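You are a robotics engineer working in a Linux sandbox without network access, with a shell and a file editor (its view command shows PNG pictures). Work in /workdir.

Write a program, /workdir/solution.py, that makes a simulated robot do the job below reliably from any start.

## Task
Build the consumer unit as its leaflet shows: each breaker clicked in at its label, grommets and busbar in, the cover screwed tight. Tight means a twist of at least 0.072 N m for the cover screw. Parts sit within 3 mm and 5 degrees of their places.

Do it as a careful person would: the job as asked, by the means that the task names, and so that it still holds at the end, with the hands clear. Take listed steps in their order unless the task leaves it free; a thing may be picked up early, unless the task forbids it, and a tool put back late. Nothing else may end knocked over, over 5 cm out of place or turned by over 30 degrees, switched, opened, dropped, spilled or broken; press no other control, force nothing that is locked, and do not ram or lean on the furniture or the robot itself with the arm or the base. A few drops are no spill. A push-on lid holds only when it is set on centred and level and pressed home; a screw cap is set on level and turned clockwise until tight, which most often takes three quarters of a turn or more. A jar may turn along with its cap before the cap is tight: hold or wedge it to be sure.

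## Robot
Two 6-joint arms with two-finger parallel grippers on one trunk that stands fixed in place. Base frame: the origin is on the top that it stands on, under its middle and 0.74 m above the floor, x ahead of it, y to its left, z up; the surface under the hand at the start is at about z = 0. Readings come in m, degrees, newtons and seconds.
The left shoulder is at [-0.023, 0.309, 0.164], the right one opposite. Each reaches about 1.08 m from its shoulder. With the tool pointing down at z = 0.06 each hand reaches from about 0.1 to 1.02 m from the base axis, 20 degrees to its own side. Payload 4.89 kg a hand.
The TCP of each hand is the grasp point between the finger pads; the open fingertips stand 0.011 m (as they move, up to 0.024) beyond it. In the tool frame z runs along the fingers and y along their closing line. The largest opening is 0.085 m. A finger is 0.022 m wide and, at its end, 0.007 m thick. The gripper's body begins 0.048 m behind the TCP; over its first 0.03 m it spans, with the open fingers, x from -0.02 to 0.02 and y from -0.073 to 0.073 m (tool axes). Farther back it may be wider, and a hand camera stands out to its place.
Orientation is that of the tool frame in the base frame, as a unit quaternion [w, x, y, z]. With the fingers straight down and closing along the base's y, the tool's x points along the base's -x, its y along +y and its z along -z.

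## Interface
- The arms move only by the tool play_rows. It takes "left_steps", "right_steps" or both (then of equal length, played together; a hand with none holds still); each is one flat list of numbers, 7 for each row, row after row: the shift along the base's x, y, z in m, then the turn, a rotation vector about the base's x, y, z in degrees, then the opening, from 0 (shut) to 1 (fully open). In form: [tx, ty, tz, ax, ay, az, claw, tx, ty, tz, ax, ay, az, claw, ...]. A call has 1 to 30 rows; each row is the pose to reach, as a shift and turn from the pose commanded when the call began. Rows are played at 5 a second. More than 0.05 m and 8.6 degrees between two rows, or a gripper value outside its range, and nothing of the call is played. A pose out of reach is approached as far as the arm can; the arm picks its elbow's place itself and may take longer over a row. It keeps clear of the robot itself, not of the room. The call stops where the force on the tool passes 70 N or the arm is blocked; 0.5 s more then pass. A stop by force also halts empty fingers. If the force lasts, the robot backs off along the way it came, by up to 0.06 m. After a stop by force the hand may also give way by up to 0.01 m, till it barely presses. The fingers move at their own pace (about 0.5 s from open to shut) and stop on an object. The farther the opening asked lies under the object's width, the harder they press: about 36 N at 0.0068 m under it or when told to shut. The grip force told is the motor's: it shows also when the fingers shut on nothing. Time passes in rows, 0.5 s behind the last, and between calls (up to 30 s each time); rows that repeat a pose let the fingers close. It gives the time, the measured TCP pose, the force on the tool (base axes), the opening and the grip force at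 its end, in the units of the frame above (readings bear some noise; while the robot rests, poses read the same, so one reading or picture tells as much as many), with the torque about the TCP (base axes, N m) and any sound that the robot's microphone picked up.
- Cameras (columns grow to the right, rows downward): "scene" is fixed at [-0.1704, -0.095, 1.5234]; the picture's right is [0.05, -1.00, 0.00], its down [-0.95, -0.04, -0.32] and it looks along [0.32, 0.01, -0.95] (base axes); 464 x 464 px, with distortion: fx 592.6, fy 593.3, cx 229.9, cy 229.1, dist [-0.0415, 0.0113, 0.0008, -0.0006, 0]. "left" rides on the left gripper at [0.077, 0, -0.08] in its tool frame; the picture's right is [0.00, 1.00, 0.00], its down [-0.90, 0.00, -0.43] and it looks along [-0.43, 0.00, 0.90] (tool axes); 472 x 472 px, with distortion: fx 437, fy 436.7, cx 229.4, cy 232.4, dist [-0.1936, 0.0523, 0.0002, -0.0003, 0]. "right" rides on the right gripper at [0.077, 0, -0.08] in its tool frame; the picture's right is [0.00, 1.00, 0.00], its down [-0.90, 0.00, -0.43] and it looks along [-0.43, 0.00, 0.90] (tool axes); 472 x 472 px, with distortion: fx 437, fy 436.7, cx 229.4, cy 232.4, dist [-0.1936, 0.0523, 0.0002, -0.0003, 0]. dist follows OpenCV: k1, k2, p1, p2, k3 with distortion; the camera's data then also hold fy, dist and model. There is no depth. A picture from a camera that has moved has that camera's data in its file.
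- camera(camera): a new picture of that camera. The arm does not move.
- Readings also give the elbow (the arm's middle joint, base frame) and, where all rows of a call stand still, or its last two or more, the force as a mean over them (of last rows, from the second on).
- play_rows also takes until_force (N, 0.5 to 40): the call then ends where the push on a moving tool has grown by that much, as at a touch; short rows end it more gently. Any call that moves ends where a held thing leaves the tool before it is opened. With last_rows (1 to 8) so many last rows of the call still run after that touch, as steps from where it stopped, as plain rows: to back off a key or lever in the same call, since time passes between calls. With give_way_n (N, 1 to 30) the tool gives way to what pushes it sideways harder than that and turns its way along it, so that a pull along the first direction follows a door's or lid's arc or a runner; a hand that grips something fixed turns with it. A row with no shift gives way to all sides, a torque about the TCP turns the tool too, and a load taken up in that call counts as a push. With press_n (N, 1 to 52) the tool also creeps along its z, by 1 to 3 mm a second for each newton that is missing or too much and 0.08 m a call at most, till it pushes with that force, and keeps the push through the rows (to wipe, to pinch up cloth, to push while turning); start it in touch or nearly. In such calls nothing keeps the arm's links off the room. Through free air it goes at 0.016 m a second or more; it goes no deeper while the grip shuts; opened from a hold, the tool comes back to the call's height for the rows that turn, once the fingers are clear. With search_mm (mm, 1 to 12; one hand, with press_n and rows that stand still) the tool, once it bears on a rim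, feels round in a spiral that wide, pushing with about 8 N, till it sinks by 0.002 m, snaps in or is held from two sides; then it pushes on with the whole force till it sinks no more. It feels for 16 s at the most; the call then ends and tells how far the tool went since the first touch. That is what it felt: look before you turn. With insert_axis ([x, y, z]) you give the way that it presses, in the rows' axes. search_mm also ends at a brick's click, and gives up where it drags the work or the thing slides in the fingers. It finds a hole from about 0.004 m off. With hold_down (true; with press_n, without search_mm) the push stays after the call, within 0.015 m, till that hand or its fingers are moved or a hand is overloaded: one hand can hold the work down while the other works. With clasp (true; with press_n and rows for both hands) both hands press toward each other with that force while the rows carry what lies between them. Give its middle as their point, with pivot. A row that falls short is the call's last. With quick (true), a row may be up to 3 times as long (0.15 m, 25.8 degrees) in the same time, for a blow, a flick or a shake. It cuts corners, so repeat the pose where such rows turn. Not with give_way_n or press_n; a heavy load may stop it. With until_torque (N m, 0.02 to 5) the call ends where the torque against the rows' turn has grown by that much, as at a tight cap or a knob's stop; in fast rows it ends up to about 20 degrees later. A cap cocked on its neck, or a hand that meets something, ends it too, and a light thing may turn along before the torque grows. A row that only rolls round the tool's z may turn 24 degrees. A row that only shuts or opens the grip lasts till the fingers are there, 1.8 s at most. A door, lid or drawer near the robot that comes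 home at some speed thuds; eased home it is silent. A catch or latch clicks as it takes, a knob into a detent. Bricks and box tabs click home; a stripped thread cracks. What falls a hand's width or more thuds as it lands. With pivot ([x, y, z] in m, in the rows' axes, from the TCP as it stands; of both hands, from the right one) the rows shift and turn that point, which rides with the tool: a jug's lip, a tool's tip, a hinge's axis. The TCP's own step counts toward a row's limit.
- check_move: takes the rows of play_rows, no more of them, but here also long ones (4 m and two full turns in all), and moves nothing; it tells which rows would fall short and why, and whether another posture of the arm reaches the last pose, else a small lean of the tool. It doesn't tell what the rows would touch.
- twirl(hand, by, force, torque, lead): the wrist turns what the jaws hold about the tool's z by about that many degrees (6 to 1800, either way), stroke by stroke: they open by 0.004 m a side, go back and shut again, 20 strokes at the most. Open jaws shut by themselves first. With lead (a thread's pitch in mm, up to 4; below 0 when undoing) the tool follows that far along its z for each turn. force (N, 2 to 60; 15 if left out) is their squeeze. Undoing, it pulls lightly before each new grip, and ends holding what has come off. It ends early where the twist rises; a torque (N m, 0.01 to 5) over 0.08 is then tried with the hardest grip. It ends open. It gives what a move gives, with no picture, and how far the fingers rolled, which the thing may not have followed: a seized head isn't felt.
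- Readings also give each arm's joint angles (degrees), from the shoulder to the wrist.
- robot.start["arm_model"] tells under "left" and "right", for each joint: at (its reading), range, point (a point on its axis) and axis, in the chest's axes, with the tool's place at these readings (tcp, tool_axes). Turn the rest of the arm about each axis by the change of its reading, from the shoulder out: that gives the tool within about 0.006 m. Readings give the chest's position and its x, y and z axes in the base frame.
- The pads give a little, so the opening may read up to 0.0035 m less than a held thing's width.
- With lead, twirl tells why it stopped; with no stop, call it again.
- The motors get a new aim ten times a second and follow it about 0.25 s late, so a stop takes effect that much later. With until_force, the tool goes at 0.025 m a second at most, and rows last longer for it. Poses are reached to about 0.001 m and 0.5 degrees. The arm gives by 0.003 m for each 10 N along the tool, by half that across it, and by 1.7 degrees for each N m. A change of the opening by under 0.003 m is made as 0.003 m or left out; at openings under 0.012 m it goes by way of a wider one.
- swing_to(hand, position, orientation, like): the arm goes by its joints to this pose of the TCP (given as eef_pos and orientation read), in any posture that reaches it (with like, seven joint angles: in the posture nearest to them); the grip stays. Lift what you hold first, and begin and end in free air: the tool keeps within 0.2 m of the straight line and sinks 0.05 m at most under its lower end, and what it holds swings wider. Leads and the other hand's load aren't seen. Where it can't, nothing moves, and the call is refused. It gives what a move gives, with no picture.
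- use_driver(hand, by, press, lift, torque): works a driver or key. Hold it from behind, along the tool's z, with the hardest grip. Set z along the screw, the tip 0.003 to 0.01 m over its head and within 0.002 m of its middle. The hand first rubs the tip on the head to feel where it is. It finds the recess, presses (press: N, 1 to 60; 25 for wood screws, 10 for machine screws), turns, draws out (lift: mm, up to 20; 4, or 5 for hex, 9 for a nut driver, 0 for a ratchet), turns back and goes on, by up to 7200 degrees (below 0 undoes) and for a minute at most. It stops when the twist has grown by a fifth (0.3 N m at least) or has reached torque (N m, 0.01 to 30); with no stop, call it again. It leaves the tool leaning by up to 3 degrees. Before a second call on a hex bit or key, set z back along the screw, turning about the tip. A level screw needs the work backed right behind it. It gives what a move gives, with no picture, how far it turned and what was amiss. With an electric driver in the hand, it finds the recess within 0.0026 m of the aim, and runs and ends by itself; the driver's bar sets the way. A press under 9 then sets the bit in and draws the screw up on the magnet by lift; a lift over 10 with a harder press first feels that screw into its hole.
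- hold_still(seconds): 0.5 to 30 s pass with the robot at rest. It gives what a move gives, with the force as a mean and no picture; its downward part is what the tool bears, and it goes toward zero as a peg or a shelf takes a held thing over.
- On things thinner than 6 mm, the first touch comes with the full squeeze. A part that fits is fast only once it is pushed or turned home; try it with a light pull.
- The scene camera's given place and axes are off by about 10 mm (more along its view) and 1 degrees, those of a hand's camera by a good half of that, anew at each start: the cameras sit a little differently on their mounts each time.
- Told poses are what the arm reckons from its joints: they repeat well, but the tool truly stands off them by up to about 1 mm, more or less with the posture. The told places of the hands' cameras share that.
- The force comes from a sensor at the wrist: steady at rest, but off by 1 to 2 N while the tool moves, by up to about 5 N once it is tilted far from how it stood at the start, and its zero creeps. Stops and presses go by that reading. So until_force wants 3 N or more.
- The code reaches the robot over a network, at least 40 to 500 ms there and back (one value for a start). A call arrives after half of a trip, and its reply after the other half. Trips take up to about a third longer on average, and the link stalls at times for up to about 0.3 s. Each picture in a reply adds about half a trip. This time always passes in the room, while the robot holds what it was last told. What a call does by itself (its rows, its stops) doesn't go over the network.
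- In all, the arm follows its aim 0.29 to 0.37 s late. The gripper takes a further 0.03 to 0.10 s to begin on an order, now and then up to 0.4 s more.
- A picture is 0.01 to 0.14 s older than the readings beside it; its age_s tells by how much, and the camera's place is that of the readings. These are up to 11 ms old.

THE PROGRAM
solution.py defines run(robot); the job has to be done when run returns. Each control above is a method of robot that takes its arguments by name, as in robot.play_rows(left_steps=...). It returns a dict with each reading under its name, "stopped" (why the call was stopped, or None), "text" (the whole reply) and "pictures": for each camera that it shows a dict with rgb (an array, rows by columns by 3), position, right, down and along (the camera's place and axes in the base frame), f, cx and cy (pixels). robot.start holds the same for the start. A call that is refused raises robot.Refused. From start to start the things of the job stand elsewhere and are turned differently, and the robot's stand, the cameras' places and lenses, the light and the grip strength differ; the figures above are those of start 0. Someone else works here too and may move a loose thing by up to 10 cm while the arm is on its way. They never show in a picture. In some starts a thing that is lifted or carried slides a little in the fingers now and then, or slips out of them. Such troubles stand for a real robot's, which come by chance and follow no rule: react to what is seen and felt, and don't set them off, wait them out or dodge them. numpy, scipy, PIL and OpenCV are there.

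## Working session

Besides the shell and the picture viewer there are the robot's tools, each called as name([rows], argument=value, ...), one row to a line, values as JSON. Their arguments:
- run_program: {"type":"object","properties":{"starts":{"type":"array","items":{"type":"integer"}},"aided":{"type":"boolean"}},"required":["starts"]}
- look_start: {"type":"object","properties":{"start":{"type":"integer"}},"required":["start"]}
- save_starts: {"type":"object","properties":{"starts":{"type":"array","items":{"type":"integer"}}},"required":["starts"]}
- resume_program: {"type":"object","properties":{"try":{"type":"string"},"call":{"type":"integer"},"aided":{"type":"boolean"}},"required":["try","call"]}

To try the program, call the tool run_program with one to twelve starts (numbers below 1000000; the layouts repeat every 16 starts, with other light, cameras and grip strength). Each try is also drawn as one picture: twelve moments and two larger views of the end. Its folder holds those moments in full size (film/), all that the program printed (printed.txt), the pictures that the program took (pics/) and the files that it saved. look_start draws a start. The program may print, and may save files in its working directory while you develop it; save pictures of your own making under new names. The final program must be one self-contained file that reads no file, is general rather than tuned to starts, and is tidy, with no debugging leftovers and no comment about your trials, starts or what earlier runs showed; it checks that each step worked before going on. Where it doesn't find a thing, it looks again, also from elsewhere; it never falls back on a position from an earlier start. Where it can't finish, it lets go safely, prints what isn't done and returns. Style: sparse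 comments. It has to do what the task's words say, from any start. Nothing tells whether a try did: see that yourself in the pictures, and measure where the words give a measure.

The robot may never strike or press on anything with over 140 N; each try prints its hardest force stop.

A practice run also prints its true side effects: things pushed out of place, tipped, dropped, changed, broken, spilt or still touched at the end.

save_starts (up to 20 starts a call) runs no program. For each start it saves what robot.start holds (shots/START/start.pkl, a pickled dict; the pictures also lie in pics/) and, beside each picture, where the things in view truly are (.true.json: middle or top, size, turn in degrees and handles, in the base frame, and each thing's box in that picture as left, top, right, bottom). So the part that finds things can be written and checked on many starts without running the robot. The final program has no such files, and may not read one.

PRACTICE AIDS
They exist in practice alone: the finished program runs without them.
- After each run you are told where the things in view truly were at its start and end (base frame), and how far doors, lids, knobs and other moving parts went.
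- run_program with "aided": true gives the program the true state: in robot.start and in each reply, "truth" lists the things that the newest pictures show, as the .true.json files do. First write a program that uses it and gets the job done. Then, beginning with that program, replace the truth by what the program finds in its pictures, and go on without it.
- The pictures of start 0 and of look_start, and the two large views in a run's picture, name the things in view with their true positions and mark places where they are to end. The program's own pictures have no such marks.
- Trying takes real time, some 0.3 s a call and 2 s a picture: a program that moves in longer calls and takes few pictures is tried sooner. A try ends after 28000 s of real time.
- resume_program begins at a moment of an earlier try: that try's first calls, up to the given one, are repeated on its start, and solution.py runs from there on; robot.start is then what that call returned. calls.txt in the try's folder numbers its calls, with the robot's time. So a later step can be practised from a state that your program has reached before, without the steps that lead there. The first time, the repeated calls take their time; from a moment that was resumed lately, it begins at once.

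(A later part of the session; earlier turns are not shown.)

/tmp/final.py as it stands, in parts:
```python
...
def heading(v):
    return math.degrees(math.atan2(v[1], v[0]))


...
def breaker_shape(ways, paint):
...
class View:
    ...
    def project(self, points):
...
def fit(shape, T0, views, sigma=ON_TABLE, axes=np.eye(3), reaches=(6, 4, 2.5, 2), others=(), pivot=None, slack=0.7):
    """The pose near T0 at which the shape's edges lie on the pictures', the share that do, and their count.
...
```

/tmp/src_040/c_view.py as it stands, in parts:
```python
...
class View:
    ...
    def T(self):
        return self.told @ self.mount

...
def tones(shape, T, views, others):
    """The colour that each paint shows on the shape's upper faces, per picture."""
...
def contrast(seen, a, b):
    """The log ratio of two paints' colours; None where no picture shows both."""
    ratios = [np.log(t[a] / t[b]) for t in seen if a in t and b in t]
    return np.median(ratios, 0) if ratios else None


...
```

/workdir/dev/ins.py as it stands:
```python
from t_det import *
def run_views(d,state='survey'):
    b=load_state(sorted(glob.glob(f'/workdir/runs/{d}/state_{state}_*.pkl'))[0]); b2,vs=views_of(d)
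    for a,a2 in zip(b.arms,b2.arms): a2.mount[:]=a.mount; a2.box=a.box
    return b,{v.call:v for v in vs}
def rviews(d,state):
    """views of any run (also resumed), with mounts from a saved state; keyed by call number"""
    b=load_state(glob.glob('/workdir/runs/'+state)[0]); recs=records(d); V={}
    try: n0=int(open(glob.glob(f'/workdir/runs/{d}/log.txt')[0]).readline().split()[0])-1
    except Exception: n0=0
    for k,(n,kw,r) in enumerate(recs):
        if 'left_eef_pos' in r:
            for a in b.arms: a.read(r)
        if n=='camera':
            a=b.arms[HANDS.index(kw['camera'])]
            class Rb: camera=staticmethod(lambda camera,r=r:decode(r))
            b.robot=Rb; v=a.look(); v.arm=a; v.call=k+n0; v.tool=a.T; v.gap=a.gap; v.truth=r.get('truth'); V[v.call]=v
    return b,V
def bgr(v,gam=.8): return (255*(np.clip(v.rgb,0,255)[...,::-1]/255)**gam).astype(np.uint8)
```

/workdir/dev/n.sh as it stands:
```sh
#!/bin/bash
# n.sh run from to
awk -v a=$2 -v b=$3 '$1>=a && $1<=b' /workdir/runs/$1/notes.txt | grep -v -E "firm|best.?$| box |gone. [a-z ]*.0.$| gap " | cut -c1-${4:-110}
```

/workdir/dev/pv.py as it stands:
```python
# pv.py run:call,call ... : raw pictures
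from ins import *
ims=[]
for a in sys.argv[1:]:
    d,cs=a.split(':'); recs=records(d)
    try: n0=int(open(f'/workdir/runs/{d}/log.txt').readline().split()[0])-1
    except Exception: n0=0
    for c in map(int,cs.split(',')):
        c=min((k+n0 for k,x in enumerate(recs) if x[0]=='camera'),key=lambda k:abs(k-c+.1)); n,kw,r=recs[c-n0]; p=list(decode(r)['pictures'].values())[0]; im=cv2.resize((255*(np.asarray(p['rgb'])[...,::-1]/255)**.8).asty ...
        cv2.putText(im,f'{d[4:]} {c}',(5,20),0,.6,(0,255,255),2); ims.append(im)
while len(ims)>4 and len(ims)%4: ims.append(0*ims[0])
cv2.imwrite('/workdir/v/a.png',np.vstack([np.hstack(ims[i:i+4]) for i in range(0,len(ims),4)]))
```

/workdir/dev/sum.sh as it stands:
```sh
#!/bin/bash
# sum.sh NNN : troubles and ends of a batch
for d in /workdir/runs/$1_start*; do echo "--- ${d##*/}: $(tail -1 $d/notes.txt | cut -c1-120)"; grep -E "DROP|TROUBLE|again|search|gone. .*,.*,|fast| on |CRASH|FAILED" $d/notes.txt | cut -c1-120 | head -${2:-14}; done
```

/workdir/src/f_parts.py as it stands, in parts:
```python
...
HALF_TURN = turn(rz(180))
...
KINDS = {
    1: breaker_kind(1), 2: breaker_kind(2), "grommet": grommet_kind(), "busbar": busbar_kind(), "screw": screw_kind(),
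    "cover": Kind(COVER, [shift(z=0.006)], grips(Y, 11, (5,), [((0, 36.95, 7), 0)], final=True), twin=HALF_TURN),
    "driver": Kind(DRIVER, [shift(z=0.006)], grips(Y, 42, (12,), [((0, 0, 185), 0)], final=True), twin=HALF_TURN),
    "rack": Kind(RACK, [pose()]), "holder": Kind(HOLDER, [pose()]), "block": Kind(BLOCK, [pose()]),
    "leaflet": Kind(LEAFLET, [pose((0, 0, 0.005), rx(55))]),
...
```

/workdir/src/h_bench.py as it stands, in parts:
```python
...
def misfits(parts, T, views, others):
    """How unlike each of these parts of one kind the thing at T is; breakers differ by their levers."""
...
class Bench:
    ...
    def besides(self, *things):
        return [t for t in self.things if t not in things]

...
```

run_program(starts=[108,109,113,114,115,116,117,128], aided=true)

```text
start 108: the program ran to its end; ended at 1173 s after 448 calls; force stops 0; side effects: none; picture: runs/048_start108/film.png
truly, at the start (base frame, m): comb busbar middle [0.129, -0.042, 0.014], turned -33.0 degrees; cable grommet middle [0.097, 0.177, 0.015], turned -2.0 degrees; cable grommet middle [0.175, 0.155, 0.015], turned -164.0 degrees; cable grommet middle [0.101, 0.025, 0.015], turned -148.0 degrees; consumer unit cover middle [0.373, 0.295, 0.013], turned -108.0 degrees; main switch middle [0.359, -0.318, 0.041], turned -87.0 degrees; earth leakage breaker middle [0.15, -0.212, 0.018], turned 172.0 degrees; oven breaker middle [0.183, -0.326, 0.041], turned -97.0 degrees; hob breaker middle [0.369, -0.203, 0.041], turned -87.0 degrees; socket breaker middle [0.355, -0.419, 0.041], turned -91.0 degrees; fan breaker middle [0.253, -0.274, 0.041], turned -96.0 degrees; lighting breaker middle [0.422, -0.264, 0.041], turned -89.0 degrees; blanking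 piece middle [0.336, -0.382, 0.036], turned -89.0 degrees; consumer unit leaflet middle [0.603, 0.121, 0.133], turned -91.0 degrees; electric cross screwdriver middle [0.523, -0.306, 0.159], turned -94.0 degrees; way bar (green end pushed in: it drives in; red: o middle [0.519, -0.305, 0.108], slid to 0.005 (shut -0.005, open 0.005)
truly, at the end (base frame, m): consumer unit cover middle [0.355, -0.015, 0.09], turned -90.0 degrees; main switch middle [0.355, 0.057, 0.058], turned -90.0 degrees; earth leakage breaker middle [0.355, 0.021, 0.058], turned -90.0 degrees; oven breaker middle [0.355, -0.006, 0.058], turned -89.0 degrees; hob breaker middle [0.355, -0.024, 0.058], turned -90.0 degrees; socket breaker middle [0.355, -0.042, 0.058], turned -90.0 degrees; fan breaker middle [0.355, -0.06, 0.058], turned -90.0 degrees; lighting breaker middle [0.355, -0.078, 0.058], turned -90.0 degrees; blanking piece middle [0.355, -0.096, 0.053], turned -90.0 degrees; cover screw middle [0.355, -0.119, 0.081], turned 162.0 degrees
truly, parts that move: way bar (green end pushed in: it drives in; red: o slides from -5 (shut) to 5 (open) mm: 5 at the start, 5 to 5 on the way, 5 at the end; electric cross screwdriver shaft turns from 0 (shut) to 360 (open) degrees: 0 at the start, 0 to 0 on the way, 0 at the end

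start 109: the program ran to its end; ended at 1291 s after 490 calls; force stops 0; side effects: none; picture: runs/048_start109/film.png
truly, at the start (base frame, m): comb busbar middle [0.21, -0.021, 0.021], turned -90.0 degrees; cable grommet middle [0.052, 0.154, 0.015], turned -49.0 degrees; cable grommet middle [0.292, 0.17, 0.015], turned 26.0 degrees; cable grommet middle [0.21, 0.1, 0.023], turned -90.0 degrees; consumer unit cover middle [0.415, 0.359, 0.013], turned 7.0 degrees; main switch middle [0.283, -0.449, 0.018], turned -133.0 degrees; earth leakage breaker middle [0.151, -0.184, 0.018], turned -108.0 degrees; oven breaker middle [0.228, -0.316, 0.041], turned -82.0 degrees; hob breaker middle [0.257, -0.184, 0.041], turned -102.0 degrees; socket breaker middle [0.353, -0.312, 0.041], turned -103.0 degrees; fan breaker middle [0.258, -0.228, 0.041], turned -89.0 degrees; lighting breaker middle [0.359, -0.204, 0.041], turned -96.0 degrees; electric cross screwdriver middle [0.49, -0.275, 0.159], turned -123.0 degrees; consumer unit leaflet middle [0.614, 0.015, 0.133], turned -90.0 degrees; way bar (green end pushed in: it drives in; red: o middle [0.486, -0.273, 0.108], slid to 0.005 (shut -0.005, open 0.005); electric cross screwdriver shaft middle [0.491, -0.276, 0.055], turned to 0.0 degrees (shut 0.0, open 360.0)
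truly, at the end (base frame, m): cable grommet middle [0.429, 0.045, 0.067], turned -90.0 degrees; cable grommet middle [0.429, -0.015, 0.067], turned 90.0 degrees; cable grommet middle [0.429, -0.075, 0.067], turned -90.0 degrees; consumer unit cover middle [0.355, -0.015, 0.09], turned -90.0 degrees; main switch middle [0.355, 0.057, 0.058], turned -90.0 degrees; earth leakage breaker middle [0.355, 0.021, 0.058], turned -90.0 degrees; oven breaker middle [0.355, -0.006, 0.058], turned -90.0 degrees; hob breaker middle [0.355, -0.024, 0.058], turned -90.0 degrees; socket breaker middle [0.355, -0.042, 0.058], turned -90.0 degrees; fan breaker middle [0.355, -0.06, 0.058], turned -90.0 degrees; lighting breaker middle [0.355, -0.078, 0.058], turned -90.0 degrees; blanking piece middle [0.355, -0.096, 0.053], turned -90.0 degrees; cover screw middle [0.355, 0.089, 0.081], turned 177.0 degrees
truly, parts that move: way bar (green end pushed in: it drives in; red: o slides from -5 (shut) to 5 (open) mm: 5 at the start, 5 to 5 on the way, 5 at the end; electric cross screwdriver shaft turns from 0 (shut) to 360 (open) degrees: 0 at the start, 0 to 0 on the way, 0 at the end

start 113: the program ran to its end; ended at 1490 s after 537 calls; force stops 0; side effects: none; picture: runs/048_start113/film.png
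truly, at the start (base frame, m): comb busbar middle [0.121, -0.15, 0.014], turned -179.0 degrees; cable grommet middle [0.179, 0.254, 0.015], turned 123.0 degrees; cable grommet middle [0.244, 0.178, 0.015], turned -133.0 degrees; cable grommet middle [0.115, 0.008, 0.015], turned -24.0 degrees; consumer unit cover middle [0.375, 0.305, 0.013], turned -81.0 degrees; main switch middle [0.234, -0.488, 0.018], turned -167.0 degrees; earth leakage breaker middle [0.133, -0.244, 0.018], turned -26.0 degrees; oven breaker middle [0.25, -0.308, 0.041], turned -95.0 degrees; hob breaker middle [0.348, -0.188, 0.041], turned -95.0 degrees; socket breaker middle [0.386, -0.424, 0.041], turned -72.0 degrees; fan breaker middle [0.251, -0.236, 0.041], turned -92.0 degrees; lighting breaker middle [0.38, -0.294, 0.041], turned -63.0 degrees; blanking piece middle [0.26, -0.388, 0.036], turned -67.0 degrees; electric cross screwdriver middle [0.482, -0.302, 0.159], turned -85.0 degrees; way bar (green end pushed in: it drives in; red: o middle [0.478, -0.302, 0.108], slid to 0.005 (shut -0.005, open 0.005); electric cross screwdriver shaft middle [0.483, -0.301, 0.055], turned to 0.0 degrees (shut 0.0, open 360.0)
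truly, at the end (base frame, m): cable grommet middle [0.429, -0.015, 0.067], turned -90.0 degrees; cable grommet middle [0.429, 0.045, 0.067], turned -90.0 degrees; consumer unit cover middle [0.355, -0.015, 0.09], turned -90.0 degrees; main switch middle [0.355, 0.057, 0.058], turned -90.0 degrees; earth leakage breaker middle [0.355, 0.021, 0.058], turned -90.0 degrees; oven breaker middle [0.355, -0.006, 0.058], turned -90.0 degrees; hob breaker middle [0.355, -0.024, 0.058], turned -90.0 degrees; socket breaker middle [0.355, -0.042, 0.058], turned -90.0 degrees; fan breaker middle [0.355, -0.06, 0.058], turned -90.0 degrees; lighting breaker middle [0.355, -0.078, 0.058], turned -90.0 degrees; blanking piece middle [0.355, -0.096, 0.053], turned 90.0 degrees; cover screw middle [0.355, 0.089, 0.081], turned -16.0 degrees; cover screw middle [0.355, -0.119, 0.081], turned 172.0 degrees
truly, parts that move: way bar (green end pushed in: it drives in; red: o slides from -5 (shut) to 5 (open) mm: 5 at the start, 5 to 5 on the way, 5 at the end; electric cross screwdriver shaft turns from 0 (shut) to 360 (open) degrees: 0 at the start, 0 to 0 on the way, 0 at the end

start 114: the program ran to its end; ended at 1188 s after 471 calls; force stops 0; side effects: none; picture: runs/048_start114/film.png
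truly, at the start (base frame, m): comb busbar middle [0.132, 0.036, 0.014], turned 50.0 degrees; cable grommet middle [0.149, 0.242, 0.015], turned -23.0 degrees; cable grommet middle [0.21, 0.16, 0.023], turned -90.0 degrees; cable grommet middle [0.21, 0.1, 0.023], turned -90.0 degrees; consumer unit cover middle [0.361, 0.274, 0.013], turned -97.0 degrees; main switch middle [0.02, -0.166, 0.018], turned 127.0 degrees; earth leakage breaker middle [0.189, -0.136, 0.018], turned 76.0 degrees; oven breaker middle [0.223, -0.306, 0.041], turned -87.0 degrees; hob breaker middle [0.383, -0.212, 0.041], turned -89.0 degrees; socket breaker middle [0.376, -0.358, 0.041], turned -86.0 degrees; fan breaker middle [0.261, -0.24, 0.041], turned -82.0 degrees; lighting breaker middle [0.381, -0.29, 0.041], turned -66.0 degrees; blanking piece middle [0.146, -0.256, 0.036], turned -80.0 degrees; electric cross screwdriver middle [0.504, -0.285, 0.159], turned -108.0 degrees; way bar (green end pushed in: it drives in; red: o middle [0.5, -0.283, 0.108], slid to 0.005 (shut -0.005, open 0.005); electric cross screwdriver shaft middle [0.505, -0.285, 0.055], turned to 0.0 degrees (shut 0.0, open 360.0)
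truly, at the end (base frame, m): cable grommet middle [0.429, -0.075, 0.067], turned -90.0 degrees; cable grommet middle [0.429, -0.015, 0.067], turned -90.0 degrees; cable grommet middle [0.429, 0.046, 0.067], turned -89.0 degrees; consumer unit cover middle [0.355, -0.015, 0.09], turned -90.0 degrees; main switch middle [0.355, 0.057, 0.058], turned -90.0 degrees; earth leakage breaker middle [0.355, 0.021, 0.058], turned -90.0 degrees; oven breaker middle [0.355, -0.006, 0.058], turned -91.0 degrees; hob breaker middle [0.355, -0.024, 0.058], turned -90.0 degrees; socket breaker middle [0.355, -0.042, 0.058], turned -90.0 degrees; fan breaker middle [0.355, -0.06, 0.058], turned -90.0 degrees; lighting breaker middle [0.355, -0.078, 0.058], turned -90.0 degrees; blanking piece middle [0.355, -0.096, 0.053], turned 90.0 degrees; cover screw middle [0.355, 0.089, 0.081], turned -13.0 degrees; cover screw middle [0.355, -0.119, 0.081], turned 134.0 degrees
truly, parts that move: way bar (green end pushed in: it drives in; red: o slides from -5 (shut) to 5 (open) mm: 5 at the start, 5 to 5 on the way, 5 at the end; electric cross screwdriver shaft turns from 0 (shut) to 360 (open) degrees: 0 at the start, 0 to 0 on the way, 0 at the end

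start 115: the program ran to its end; ended at 1545 s after 545 calls; force stops 0; side effects: none; picture: runs/048_start115/film.png
truly, at the start (base frame, m): comb busbar middle [0.106, 0.051, 0.014], turned 134.0 degrees; cable grommet middle [0.262, 0.238, 0.015], turned 82.0 degrees; cable grommet middle [0.102, 0.137, 0.015], turned -57.0 degrees; cable grommet middle [0.246, 0.083, 0.015], turned 167.0 degrees; consumer unit cover middle [0.362, 0.369, 0.013], turned -89.0 degrees; main switch middle [0.228, -0.436, 0.018], turned -102.0 degrees; earth leakage breaker middle [0.135, -0.06, 0.018], turned 73.0 degrees; oven breaker middle [0.2, -0.15, 0.041], turned -107.0 degrees; hob breaker middle [0.369, -0.144, 0.041], turned -95.0 degrees; socket breaker middle [0.413, -0.27, 0.041], turned -114.0 degrees; fan breaker middle [0.229, -0.235, 0.041], turned -69.0 degrees; lighting breaker middle [0.332, -0.192, 0.041], turned -98.0 degrees; blanking piece middle [0.347, -0.354, 0.036], turned -69.0 degrees; consumer unit leaflet middle [0.593, 0.099, 0.133], turned -95.0 degrees; electric cross screwdriver middle [0.532, -0.261, 0.159], turned -65.0 degrees; tool block middle [0.533, -0.26, 0.035], turned -65.0 degrees
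truly, at the end (base frame, m): consumer unit cover middle [0.355, 0.035, 0.09], turned -90.0 degrees; main switch middle [0.355, 0.107, 0.058], turned -90.0 degrees; earth leakage breaker middle [0.355, 0.071, 0.058], turned -90.0 degrees; oven breaker middle [0.355, 0.044, 0.058], turned -90.0 degrees; hob breaker middle [0.355, 0.026, 0.058], turned -90.0 degrees; socket breaker middle [0.355, 0.008, 0.058], turned -90.0 degrees; fan breaker middle [0.355, -0.01, 0.058], turned -90.0 degrees; lighting breaker middle [0.355, -0.027, 0.058], turned -90.0 degrees; blanking piece middle [0.355, -0.046, 0.053], turned 90.0 degrees; cover screw middle [0.355, -0.069, 0.081], turned 154.0 degrees
truly, parts that move: electric cross screwdriver shaft turns from 0 (shut) to 360 (open) degrees: 0 at the start, 0 to 0 on the way, 0 at the end; way bar (green end pushed in: it drives in; red: o slides from -5 (shut) to 5 (open) mm: 5 at the start, 5 to 5 on the way, 5 at the end

start 116: the program ran to its end; ended at 1314 s after 475 calls; force stops 0; side effects: none; picture: runs/048_start116/film.png
truly, at the start (base frame, m): comb busbar middle [0.161, -0.038, 0.014], turned -83.0 degrees; cable grommet middle [0.145, 0.254, 0.015], turned 129.0 degrees; cable grommet middle [0.094, 0.112, 0.015], turned 75.0 degrees; cable grommet middle [0.098, 0.013, 0.015], turned -172.0 degrees; consumer unit cover middle [0.35, 0.3, 0.013], turned -106.0 degrees; main switch middle [0.347, -0.442, 0.018], turned -132.0 degrees; earth leakage breaker middle [0.092, -0.128, 0.018], turned 18.0 degrees; oven breaker middle [0.21, -0.208, 0.041], turned -71.0 degrees; hob breaker middle [0.44, -0.195, 0.041], turned -103.0 degrees; socket breaker middle [0.366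, -0.362, 0.041], turned -111.0 degrees; fan breaker middle [0.219, -0.307, 0.041], turned -93.0 degrees; lighting breaker middle [0.336, -0.225, 0.041], turned -94.0 degrees; blanking piece middle [0.227, -0.392, 0.036], turned -123.0 degrees; consumer unit leaflet middle [0.614, 0.016, 0.133], turned -92.0 degrees; electric cross screwdriver middle [0.502, -0.294, 0.159], turned -80.0 degrees; way bar (green end pushed in: it drives in; red: o middle [0.498, -0.294, 0.108], slid to 0.005 (shut -0.005, open 0.005)
truly, at the end (base frame, m): cable grommet middle [0.429, -0.075, 0.067], turned 90.0 degrees; cable grommet middle [0.429, -0.015, 0.067], turned 90.0 degrees; cable grommet middle [0.429, 0.045, 0.067], turned -90.0 degrees; consumer unit cover middle [0.355, -0.015, 0.09], turned -90.0 degrees; main switch middle [0.355, 0.057, 0.058], turned -90.0 degrees; earth leakage breaker middle [0.355, 0.021, 0.058], turned -90.0 degrees; oven breaker middle [0.355, -0.006, 0.058], turned -90.0 degrees; hob breaker middle [0.355, -0.024, 0.058], turned -90.0 degrees; socket breaker middle [0.355, -0.042, 0.058], turned -90.0 degrees; fan breaker middle [0.355, -0.06, 0.058], turned -90.0 degrees; lighting breaker middle [0.355, -0.078, 0.058], turned -90.0 degrees; blanking piece middle [0.355, -0.096, 0.053], turned 90.0 degrees; cover screw middle [0.355, 0.089, 0.081], turned -10.0 degrees; cover screw middle [0.355, -0.119, 0.081], turned 162.0 degrees
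truly, parts that move: way bar (green end pushed in: it drives in; red: o slides from -5 (shut) to 5 (open) mm: 5 at the start, 5 to 5 on the way, 5 at the end; electric cross screwdriver shaft turns from 0 (shut) to 360 (open) degrees: 0 at the start, 0 to 0 on the way, 0 at the end

start 117: the program ran to its end; ended at 2402 s after 990 calls; force stops 0; side effects: none; picture: runs/048_start117/film.png
truly, at the start (base frame, m): comb busbar middle [0.128, -0.077, 0.014], turned 109.0 degrees; cable grommet middle [0.129, 0.079, 0.015], turned 105.0 degrees; cable grommet middle [0.261, 0.14, 0.015], turned 22.0 degrees; cable grommet middle [0.178, 0.1, 0.015], turned -120.0 degrees; consumer unit cover middle [0.346, 0.303, 0.013], turned 106.0 degrees; main switch middle [0.446, -0.407, 0.018], turned 55.0 degrees; earth leakage breaker middle [0.159, -0.204, 0.018], turned -20.0 degrees; oven breaker middle [0.321, -0.326, 0.041], turned -88.0 degrees; hob breaker middle [0.285, -0.198, 0.041], turned -77.0 degrees; socket breaker middle [0.286, -0.407, 0.041], turned -103.0 degrees; fan breaker middle [0.256, -0.252, 0.041], turned -80.0 degrees; lighting breaker middle [0.415, -0.193, 0.041], turned -108.0 degrees; cover screw middle [0.161, 0.32, 0.004], turned 7.0 degrees; cover screw middle [0.128, 0.268, 0.003], turned 110.0 degrees; electric cross screwdriver middle [0.522, -0.266, 0.159], turned -94.0 degrees; way bar (green end pushed in: it drives in; red: o middle [0.518, -0.266, 0.108], slid to 0.005 (shut -0.005, open 0.005)
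truly, at the end (base frame, m): comb busbar middle [0.128, -0.077, 0.014], turned 109.0 degrees; cable grommet middle [0.429, -0.015, 0.067], turned 90.0 degrees; cable grommet middle [0.429, 0.045, 0.067], turned 90.0 degrees; cable grommet middle [0.429, -0.075, 0.067], turned -90.0 degrees; consumer unit cover middle [0.346, 0.303, 0.013], turned 106.0 degrees; main switch middle [0.446, -0.407, 0.018], turned 55.0 degrees; earth leakage breaker middle [0.12, -0.211, 0.041], turned 0.0 degrees; oven breaker middle [0.321, -0.326, 0.041], turned -88.0 degrees; hob breaker middle [0.285, -0.198, 0.041], turned -77.0 degrees; socket breaker middle [0.286, -0.407, 0.041], turned -103.0 degrees; fan breaker middle [0.256, -0.252, 0.041], turned -80.0 degrees; lighting breaker middle [0.415, -0.193, 0.041], turned -108.0 degrees; blanking piece middle [0.19, -0.322, 0.036], turned -114.0 degrees; cover screw middle [0.161, 0.32, 0.004], turned 7.0 degrees; cover screw middle [0.128, 0.268, 0.003], turned 110.0 degrees
truly, parts that move: way bar (green end pushed in: it drives in; red: o slides from -5 (shut) to 5 (open) mm: 5 at the start, 5 to 5 on the way, 5 at the end
FAILED main switch the main switch won't go in

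start 128: the program ran to its end; ended at 1523 s after 510 calls; force stops 0; side effects: none; picture: runs/048_start128/film.png
truly, at the start (base frame, m): comb busbar middle [0.121, 0.03, 0.014], turned 97.0 degrees; cable grommet middle [0.248, 0.208, 0.015], turned -46.0 degrees; cable grommet middle [0.175, 0.102, 0.015], turned 36.0 degrees; consumer unit cover middle [0.376, 0.268, 0.013], turned -92.0 degrees; main switch middle [0.485, -0.407, 0.018], turned 166.0 degrees; earth leakage breaker middle [0.183, -0.152, 0.018], turned 86.0 degrees; oven breaker middle [0.184, -0.325, 0.041], turned -94.0 degrees; hob breaker middle [0.436, -0.18, 0.041], turned -83.0 degrees; socket breaker middle [0.371, -0.32, 0.041], turned -82.0 degrees; fan breaker middle [0.188, -0.236, 0.041], turned -96.0 degrees; lighting breaker middle [0.303, -0.24, 0.041], turned -104.0 degrees; blanking piece middle [0.235, -0.376, 0.036], turned -106.0 degrees; electric cross screwdriver middle [0.492, -0.271, 0.159], turned -72.0 degrees; way bar (green end pushed in: it drives in; red: o middle [0.488, -0.273, 0.108], slid to 0.005 (shut -0.005, open 0.005); consumer unit leaflet middle [0.6, 0.086, 0.133], turned -86.0 degrees; electric cross screwdriver shaft middle [0.493, -0.271, 0.055], turned to 0.0 degrees (shut 0.0, open 360.0)
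truly, at the end (base frame, m): cable grommet middle [0.429, -0.075, 0.067], turned 90.0 degrees; cable grommet middle [0.429, 0.045, 0.067], turned -90.0 degrees; cable grommet middle [0.429, -0.015, 0.067], turned -90.0 degrees; consumer unit cover middle [0.355, -0.015, 0.09], turned -90.0 degrees; main switch middle [0.355, 0.057, 0.058], turned -90.0 degrees; earth leakage breaker middle [0.355, 0.021, 0.058], turned -90.0 degrees; oven breaker middle [0.355, -0.006, 0.058], turned -90.0 degrees; hob breaker middle [0.355, -0.024, 0.058], turned -90.0 degrees; socket breaker middle [0.355, -0.042, 0.058], turned -90.0 degrees; fan breaker middle [0.355, -0.06, 0.058], turned -90.0 degrees; lighting breaker middle [0.355, -0.078, 0.058], turned -90.0 degrees; blanking piece middle [0.355, -0.096, 0.053], turned 90.0 degrees; cover screw middle [0.355, 0.089, 0.081], turned -52.0 degrees; cover screw middle [0.355, -0.119, 0.081], turned 162.0 degrees
truly, parts that move: way bar (green end pushed in: it drives in; red: o slides from -5 (shut) to 5 (open) mm: 5 at the start, 5 to 5 on the way, 5 at the end; electric cross screwdriver shaft turns from 0 (shut) to 360 (open) degrees: 0 at the start, 0 to 0 on the way, 0 at the end
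```

```bash
cd /workdir; dev/sum.sh 048 | cut -c1-160; grep -h "drive \|gauge" runs/048_*/notes.txt | cut -c1-80 | paste - - 
```

```text
--- 048_start108: 446 == DONE 1166 765 109 374
92 search [0.5, 0.35, 0.12] [0.1, -0.4, 0.7]
250 search [1.3, 0.3, 3.9] [0.6, -3.1, -0.2]
--- 048_start109: 488 == DONE 1284 842 130 363
79 search [0.28, -0.12, -0.14] [-0.2, 0.0, 0.8]
284 TROUBLE the blanking piece slipped
290 search 3 [] [0.27, -0.2, 0.04] [0.0, -0.0, 1.0]
299 TROUBLE the blanking piece slipped
305 search 3 [] [0.28, -0.19, 0.04] [-0.0, -0.0, 1.0]
354 search [-1.25, 0.29, -1.01] [6.9, 0.2, 0.2]
376 TROUBLE the screw slipped
390 search 3 [] [0.52, 0.26, 0.0] [-0.98, 0.0, 0.18]
--- 048_start113: 535 == DONE 1483 970 197 356
78 search [-0.13, 1.17, -0.04] [0.4, 0.4, 0.0]
114 search [-0.2, 1.3, -17.7] [-0.4, -0.7, 0.8]
157 TROUBLE the main switch slipped
163 search 3 ['main switch'] [0.36, 0.05, 0.15] [0.0, -0.0, 1.0]
169 search 6 [] [0.33, 0.05, 0.06] [-0.14, 0.13, 0.98]
211 TROUBLE the earth leakage breaker slipped
222 search 3 ['earth leakage breaker'] [0.18, -0.22, 0.02] [-1.0, 0.0, -0.0]
228 search 6 [] [0.19, -0.22, 0.04] [0.63, -0.78, -0.0]
286 TROUBLE the hob breaker slipped
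293 search 3 [] [0.36, -0.19, 0.04] [0.0, 0.0, 1.0]
--- 048_start114: 469 == DONE 1181 789 112 367
96 search [-0.21, -0.22, 0.08] [-0.3, 0.6, 0.2]
263 TROUBLE the blanking piece slipped
269 search 3 [] [0.25, -0.19, 0.04] [0.0, 0.0, 1.0]
318 search [-1.2, -1.2, 4.9] [0.5, -0.3, 1.8]
324 search [-0.6, -4.7, -0.7] [-0.4, 0.2, -2.4]
--- 048_start115: 543 == DONE 1538 944 137 376
63 search [-0.1, -1.2, 14.5] [0.1, 0.1, 0.5]
64 on [-0.0, -1.2, 14.2] [0.1, 0.0, 0.5]
82 search [0.06, -1.51, -0.5] [0.1, -0.9, 1.6]
110 TROUBLE the main switch slipped
117 search 3 [] [0.23, -0.43, 0.02] [1.0, 0.01, -0.01]
139 search 3 [] [0.23, -0.36, 0.02] [-1.0, 0.0, -0.0]
299 TROUBLE the lighting breaker slipped
306 search 3 [] [0.34, -0.2, 0.04] [0.0, -0.0, 1.0]
339 search [-1.8, -0.1, 59.9] [2.2, 0.2, 1.7]
347 search [1.1, 1.3, 7.9] [1.3, -3.0, 2.8]
390 search [-0.3, 0.7, 5.6] [5.0, 1.1, 3.0]
396 search [1.1, -3.8, -0.3] [0.0, 0.2, -0.7]
--- 048_start116: 473 == DONE 1307 823 116 373
--- 048_start117: 989 == FAILED main switch the main switch won't go in
183 TROUBLE the main switch won't go in
230 TROUBLE the main switch won't go in
277 TROUBLE the main switch won't go in
324 TROUBLE the main switch won't go in
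371 TROUBLE the main switch won't go in
418 TROUBLE the main switch won't go in
465 TROUBLE the main switch won't go in
512 TROUBLE the main switch won't go in
559 TROUBLE the main switch won't go in
606 TROUBLE the main switch won't go in
653 TROUBLE the main switch won't go in
700 TROUBLE the main switch won't go in
747 TROUBLE the main switch won't go in
794 TROUBLE the main switch won't go in
--- 048_start128: 508 == DONE 1516 979 180 360
425 gauge [0.01, -0.04, -1.41] [1.0, -1.3, -3.2]	429 drive the twist has grown click [-0.5, 1.1, -15.5]
435 gauge [0.12, -0.96, -2.06] [0.8, -1.4, -3.9]	439 drive the twist has grown click [-0.3, 1.3, -15.5]
467 gauge [-0.15, -0.29, 0.26] [0.2, 0.4, -2.9]	471 drive the twist has grown click [-0.6, -1.9, -15.1]
477 gauge [0.15, 0.57, -0.62] [0.0, 0.4, -3.2]	481 drive the twist has grown click [-0.4, -0.5, -15.7]
514 gauge [0.13, -0.23, -1.22] [-0.4, 0.2, -2.1]	518 drive the twist has grown click [-2.8, -1.5, -15.5]
524 gauge [0.54, -1.35, -1.43] [-0.4, -0.2, -2.4]	528 drive the twist has grown click [-2.1, -1.0, -16.0]
448 gauge [-0.3, -0.3, -3.7] [0.0, 0.1, -2.3]	452 drive the twist has grown click [1.8, -0.5, -15.4]
458 gauge [0.3, 0.0, -2.33] [0.2, 0.3, -1.8]	462 drive the twist has grown click [1.8, 0.5, -15.7]
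522 gauge [0.05, -0.07, -1.16] [1.3, 0.7, -1.4]	526 drive the twist has grown click [1.6, -2.7, -15.8]
532 gauge [0.61, -0.4, -2.36] [0.2, 0.6, -1.8]	536 drive the twist has grown click [-1.3, -2.3, -16.0]
452 gauge [0.02, 0.06, -1.21] [-0.4, 0.4, -2.5]	456 drive the twist has grown click [-0.1, -0.0, -15.5]
462 gauge [-1.0, 0.58, -1.82] [-0.2, -0.1, -2.3]	466 drive the twist has grown click [1.1, -1.5, -16.0]
487 gauge [0.2, 0.93, -2.29] [-0.6, -0.5, -1.1]	491 drive the twist has grown click [-0.4, -0.2, -16.8]
497 gauge [0.5, 0.6, -3.3] [-0.5, 0.0, -2.0]	501 drive the twist has grown click [-1.3, 2.0, -14.9]
```

```bash
cd /workdir/dev; export OMP_NUM_THREADS=1 OPENBLAS_NUM_THREADS=1; ./n.sh 048_start117 100 200 150; python3 pv.py 048_start117:113,116,140,144,147,152,160,192
```

```text
101 locate grommet 0.64 [0.09, -0.25, -0.08] 0.31 
101 down [0.14, -0.43, 0.71] 0.62
105 in hand 0.54 [-1.3, 0.2, -0.13] [0.22, -1.13, -0.3]
107 touch [-0.06, -0.2, 0.45] [-0.5, -0.2, 0.9]
109 press [0.04, -0.3, -0.25] [0.2, -2.1, 7.0] 
112 seated 0.73 106.8 [0.77, 0.38, -0.57] 1.57
112 == 4 main switch 275 300
112 plan main switch right False -0.78 1.0
115 locate main switch 0.73 [0.27, -0.12, -0.68] 0.19 
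118 locate main switch 0.6 [-0.02, -0.2, 0.26] 0.3 
118 down [-0.36, 0.16, 0.05] 0.3
123 in hand 0.57 [-0.71, 0.29, -0.77] [-0.02, -0.68, -0.48]
125 set [0.1, 0.38, 0.64]
127 plan main switch right False -0.56 0.71
130 locate main switch 0.69 [-0.16, 0.51, -0.26] 0.49 
133 locate main switch 0.61 [-0.15, -0.34, -1.03] 0.5 
133 down [-0.33, 0.81, -0.03] 0.51
137 in hand 0.64 [0.75, -0.35, 0.56] [0.19, 0.01, 0.53]
139 set [-0.11, -0.16, 0.14]
141 plan main switch right True 0.24 1.0
144 locate main switch 0.71 [-1.2, 1.51, -0.11] 0.82 
147 locate main switch 0.67 [-0.23, 0.11, -0.13] 0.15 
147 down [0.58, -0.1, -0.06] 0.54
152 in hand 0.68 [0.52, -0.23, -0.04] [-0.13, 0.33, -0.16]
155 touch [0.31, 0.51, 0.11] [-0.7, 0.4, -2.1]
157 press [0.51, 0.61, 0.01] [-1.5, -0.7, 2.6] 
160 in hand 0.67 [0.36, 0.22, -0.05] [-0.1, 0.19, 0.02]
163 touch [0.37, -0.28, 0.31] [-0.7, 0.4, -1.6]
165 press [0.67, 0.22, 0.11] [-2.3, -1.1, 4.7] 
168 in hand 0.67 [-0.36, -0.24, 0.02] [0.1, -0.27, -0.01]
171 touch [-0.26, -0.22, 0.37] [-0.7, 0.6, -1.8]
173 press [0.24, 0.68, -0.13] [-1.8, -0.5, 2.9] 
176 in hand 0.67 [-0.63, -0.02, -0.05] [-0.04, -0.33, 0.1]
179 touch [-0.22, -0.28, -0.02] [0.0, 0.2, -1.8]
181 press [0.08, -0.38, -0.82] [-1.0, 0.6, 3.2] 
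183 TROUBLE the main switch won't go in
186 in hand 0.68 [0.1, 0.41, -0.6] [-0.23, 0.02, -0.1]
188 set [-0.2, 0.24, 0.58]
190 plan main switch right True 0.24 1.0
192 locate main switch 0.69 [-0.46, 0.32, -0.33] 0.0981 
195 locate main switch 0.65 [0.14, -0.01, 0.09] 0.0707 
195 down [-0.12, 0.14, -0.77] 0.29
199 in hand 0.65 [-0.22, -0.4, -0.18] [-0.01, -0.1, -0.07]
```

View /workdir/v/a.png

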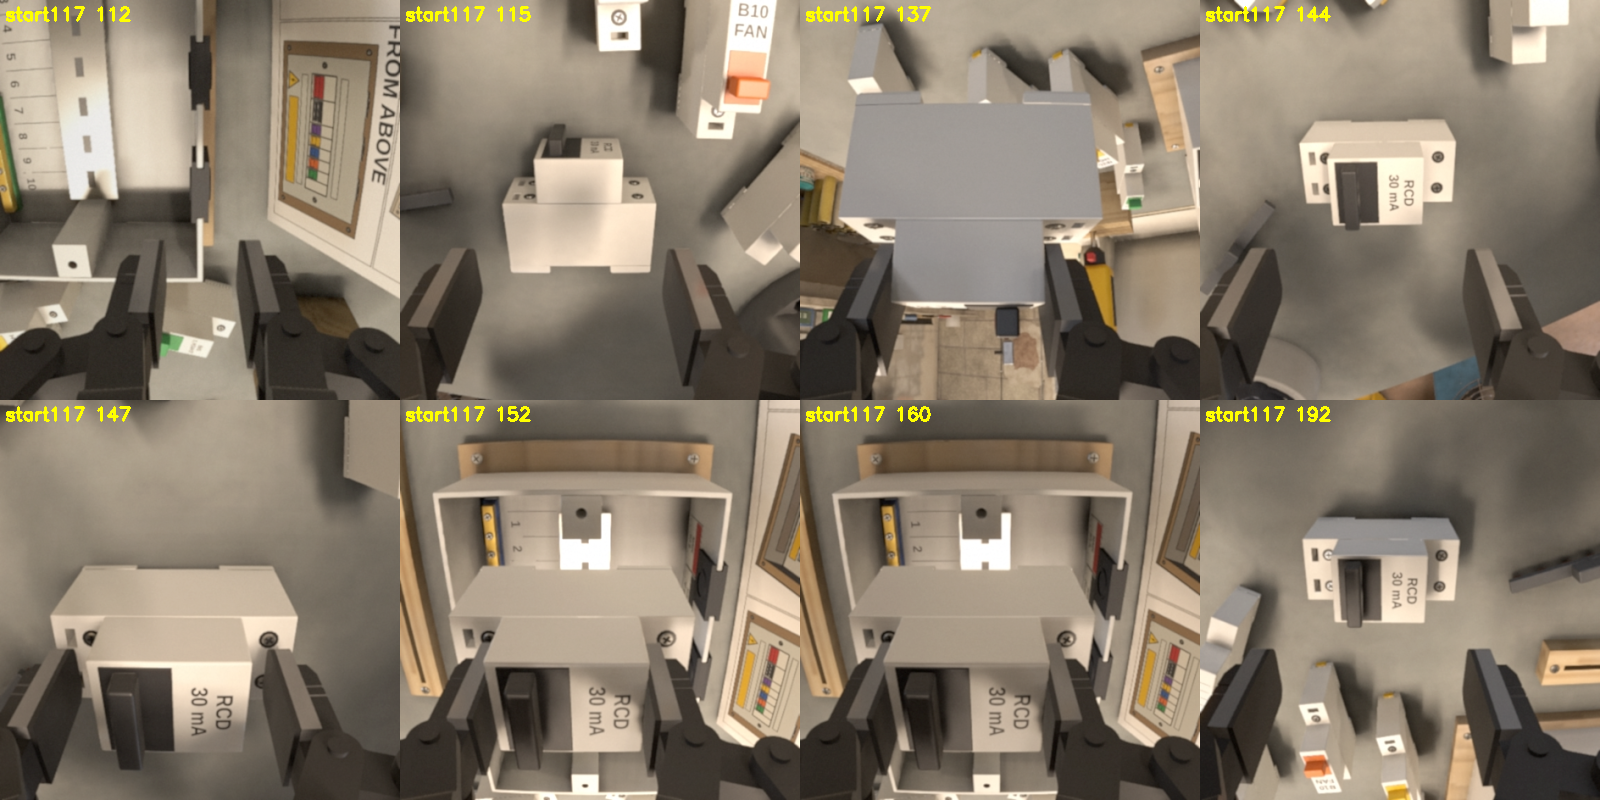

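```bash
cd /workdir/dev; export OMP_NUM_THREADS=1 OPENBLAS_NUM_THREADS=1; sed -n '/^def tones/,$p' ../src/c_view.py; cat > q.py <<'EOF'
from ins import *
np.set_printoptions(suppress=True,precision=2,linewidth=170)
b,V=rviews('048_start117','048_start117/state_00*')
n=int(glob.glob('/workdir/runs/048_start117/state_00*')[0].split('_')[-1][:-4])
vs=[v for c,v in V.items() if 3<c<=n]
two=[t for t in b.things if getattr(t,'kind',0) is KINDS[2]]
for t in two:
    print(t.name,t.middle,misfits(two,t.T,vs,b.besides(t)))
    shape=breaker_shape(2,'red')
    for P in (t.T,t.T@HALF_TURN):
        tn=tones(shape,P,vs,b.besides(t)); print('  ',contrast(tn,'red','white'), len(tn))
EOF
python3 q.py
```

```text
def tones(shape, T, views, others):
    """The colour that each paint shows on the shape's upper faces, per picture."""
    found = []
    for view in views:
        colours, paint, axis, area = pixels(shape, T, view, others)
        upper = {name: colours[(paint == k) & (axis == np.abs(T[2, :3]).argmax())] for k, name in enumerate(PAINT)}
        found.append({name: np.median(seen, 0) + 1 for name, seen in upper.items() if len(seen) * area >= 20})
    return found


def off_colour(shape, T, views, others):
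    """For a white, grey or black shape, the share of it that shows otherwise."""
    name, wrong = list(PAINT)[shape.paint[0]], [np.zeros(1)]
    for view in views if name in ("white", "grey", "black") else ():
        colours, paint, _, _ = pixels(shape, T, view, others)
        ratio = np.log((colours[paint == shape.paint[0]] + 8) / (view.usual + 8))
        tinted = np.linalg.norm(ratio[:, [0, 2]] - ratio[:, [1]], axis=1) > 0.2
        wrong.append(tinted | ((ratio.mean(1) > -0.1) & (name == "black")))
    return np.concatenate(wrong).mean()


def contrast(seen, a, b):
    """The log ratio of two paints' colours; None where no picture shows both."""
    ratios = [np.log(t[a] / t[b]) for t in seen if a in t and b in t]
    return np.median(ratios, 0) if ratios else None


def tint(ratio):
    hue = ratio - ratio.mean()
    return np.r_[hue / max(0.3, np.linalg.norm(hue)), 0.5 * np.clip(ratio.mean(), -1.5, 0)]


def unlikeness(ratio, paint):
    """How far a colour, given as a log ratio to white, is from a paint."""
    if ratio is None:
        return 1.0
    return float(np.linalg.norm(tint(ratio) - tint(0.6 * np.log(np.divide(PAINT[paint], PAINT["white"])))))
main switch [ 0.16 -0.2   0.02] [0.7970525062020943, 0.32107475309908523]
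   [-1.19 -1.28 -1.28] 22
   [-0.57 -0.62 -0.66] 22
earth leakage breaker [ 0.19 -0.33  0.04] [1.1515439871681907, 0.4784961012951969]
   [0.08 0.1  0.13] 22
   [0.   0.02 0.05] 22
```

```bash
cd /workdir/dev; export OMP_NUM_THREADS=1 OPENBLAS_NUM_THREADS=1; ./n.sh 048_start117 0 66 250; cat > q.py <<'EOF'
from ins import *
np.set_printoptions(suppress=True,precision=3,linewidth=170)
b,V=rviews('048_start117','048_start117/state_00*')
n=int(glob.glob('/workdir/runs/048_start117/state_00*')[0].split('_')[-1][:-4])
vs=[v for c,v in V.items() if 3<c<=n]
for t in b.things: print(t.name,t.middle,t.T[2,:3],round(heading(t.T[:3,1])), np.round(fit(t.shape,t.T,vs,reaches=(2,),others=b.besides(t))[1:],2) if t.name not in('foreign','leaflet') else t.shape.bounds)
ims=[]
for v in vs:
    p=np.array([[0.446,-0.407,0.02],[0.19,-0.322,0.04]]); uv=v.project(p)
    if ((uv>10)&(uv<460)).all(1).any():
        im=bgr(v).copy()
        for u in uv: cv2.circle(im,tuple(map(int,u)),3,(255,0,255),-1)
        cv2.putText(im,str(v.call),(5,20),0,.6,(0,255,255),2); ims.append(cv2.resize(im,(400,400),interpolation=cv2.INTER_AREA))
ims=ims[-8:]
while len(ims)%4: ims.append(0*ims[0])
cv2.imwrite('/workdir/v/a.png',np.vstack([np.hstack(ims[i:i+4]) for i in range(0,len(ims),4)]))
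EOF
python3 q.py
```

```text
0 == 0 finding the parts 0 0
49 driver 0.6
49 == 1 grommet 1 85 200
49 plan grommet left False -0.52 0.9
52 locate grommet 0.73 [0.71, -0.26, -0.02] 0.16 
55 locate grommet 0.73 [0.15, -0.0, 0.02] 0.16 
55 down [-0.35, -0.22, -0.33] 0.29
60 in hand 0.83 [-0.45, -0.63, -0.06] [0.06, -0.6, -0.26]
62 set [1.1, -0.21, 0.01]
64 plan grommet left True 0.24 1.0
66 locate grommet 0.7 [0.79, 0.18, -0.08] 0.49 
box [ 0.355 -0.015  0.041] [-0.002 -0.002  1.   ] 0 [   0.76 9673.8 ]
cover [0.346 0.303 0.015] [-0. -0.  1.] -164 [   0.79 2552.4 ]
rack [0.21  0.08  0.009] [-0.002  0.005  1.   ] 0 [   0.8 2966. ]
holder [0.215 0.325 0.008] [0.003 0.003 1.   ] -180 [  0.76 486.  ]
leaflet [0.641 0.085 0.079] [0.003 0.822 0.57 ] 2 [[-0.213 -0.005 -0.19 ]
 [ 0.213  0.318  0.   ]]
block [ 0.523 -0.266  0.034] [0.    0.003 1.   ] -4 [  0.78 768.  ]
driver [ 0.517 -0.266  0.115] [-0.001  0.005  1.   ] -4 [  0.59 667.8 ]
hob breaker [ 0.285 -0.198  0.04 ] [-0.001 -0.002  1.   ] 13 [   0.75 1965.  ]
blanking piece [ 0.19  -0.322  0.036] [-0.003  0.001  1.   ] 156 [  0.8 669. ]
oven breaker [ 0.32  -0.326  0.04 ] [-0.004 -0.003  1.   ] 2 [   0.72 1017.6 ]
lighting breaker [ 0.414 -0.193  0.04 ] [-0.001  0.001  1.   ] -18 [   0.71 1574.2 ]
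socket breaker [ 0.286 -0.406  0.04 ] [ 0.001 -0.003  1.   ] -13 [  0.73 598.  ]
fan breaker [ 0.255 -0.252  0.04 ] [-0.001 -0.002  1.   ] 10 [   0.76 1086.  ]
main switch [ 0.159 -0.204  0.018] [ 1.     0.    -0.007] -80 [  0.73 991.4 ]
earth leakage breaker [ 0.186 -0.33   0.04 ] [ 0.002 -0.002  1.   ] -24 [   0.43 1057.  ]
foreign [ 0.624 -0.551  0.043] [0. 0. 1.] 180 [[-0.043 -0.047  0.   ]
 [ 0.043  0.047  0.085]]
foreign [0.324 0.538 0.043] [0. 0. 1.] 180 [[-0.072 -0.095  0.   ]
 [ 0.072  0.095  0.085]]
grommet [0.26  0.14  0.015] [-0.004 -0.014  1.   ] -68 [   0.74 1312.8 ]
grommet [0.128 0.079 0.015] [-0.002 -0.013  1.   ] 15 [  0.73 663.8 ]
grommet [0.178 0.1   0.015] [-0.011 -0.014  1.   ] -30 [  0.69 949.8 ]
busbar [ 0.128 -0.077  0.013] [-0.    -0.005  1.   ] 19 [  0.57 602.  ]
```

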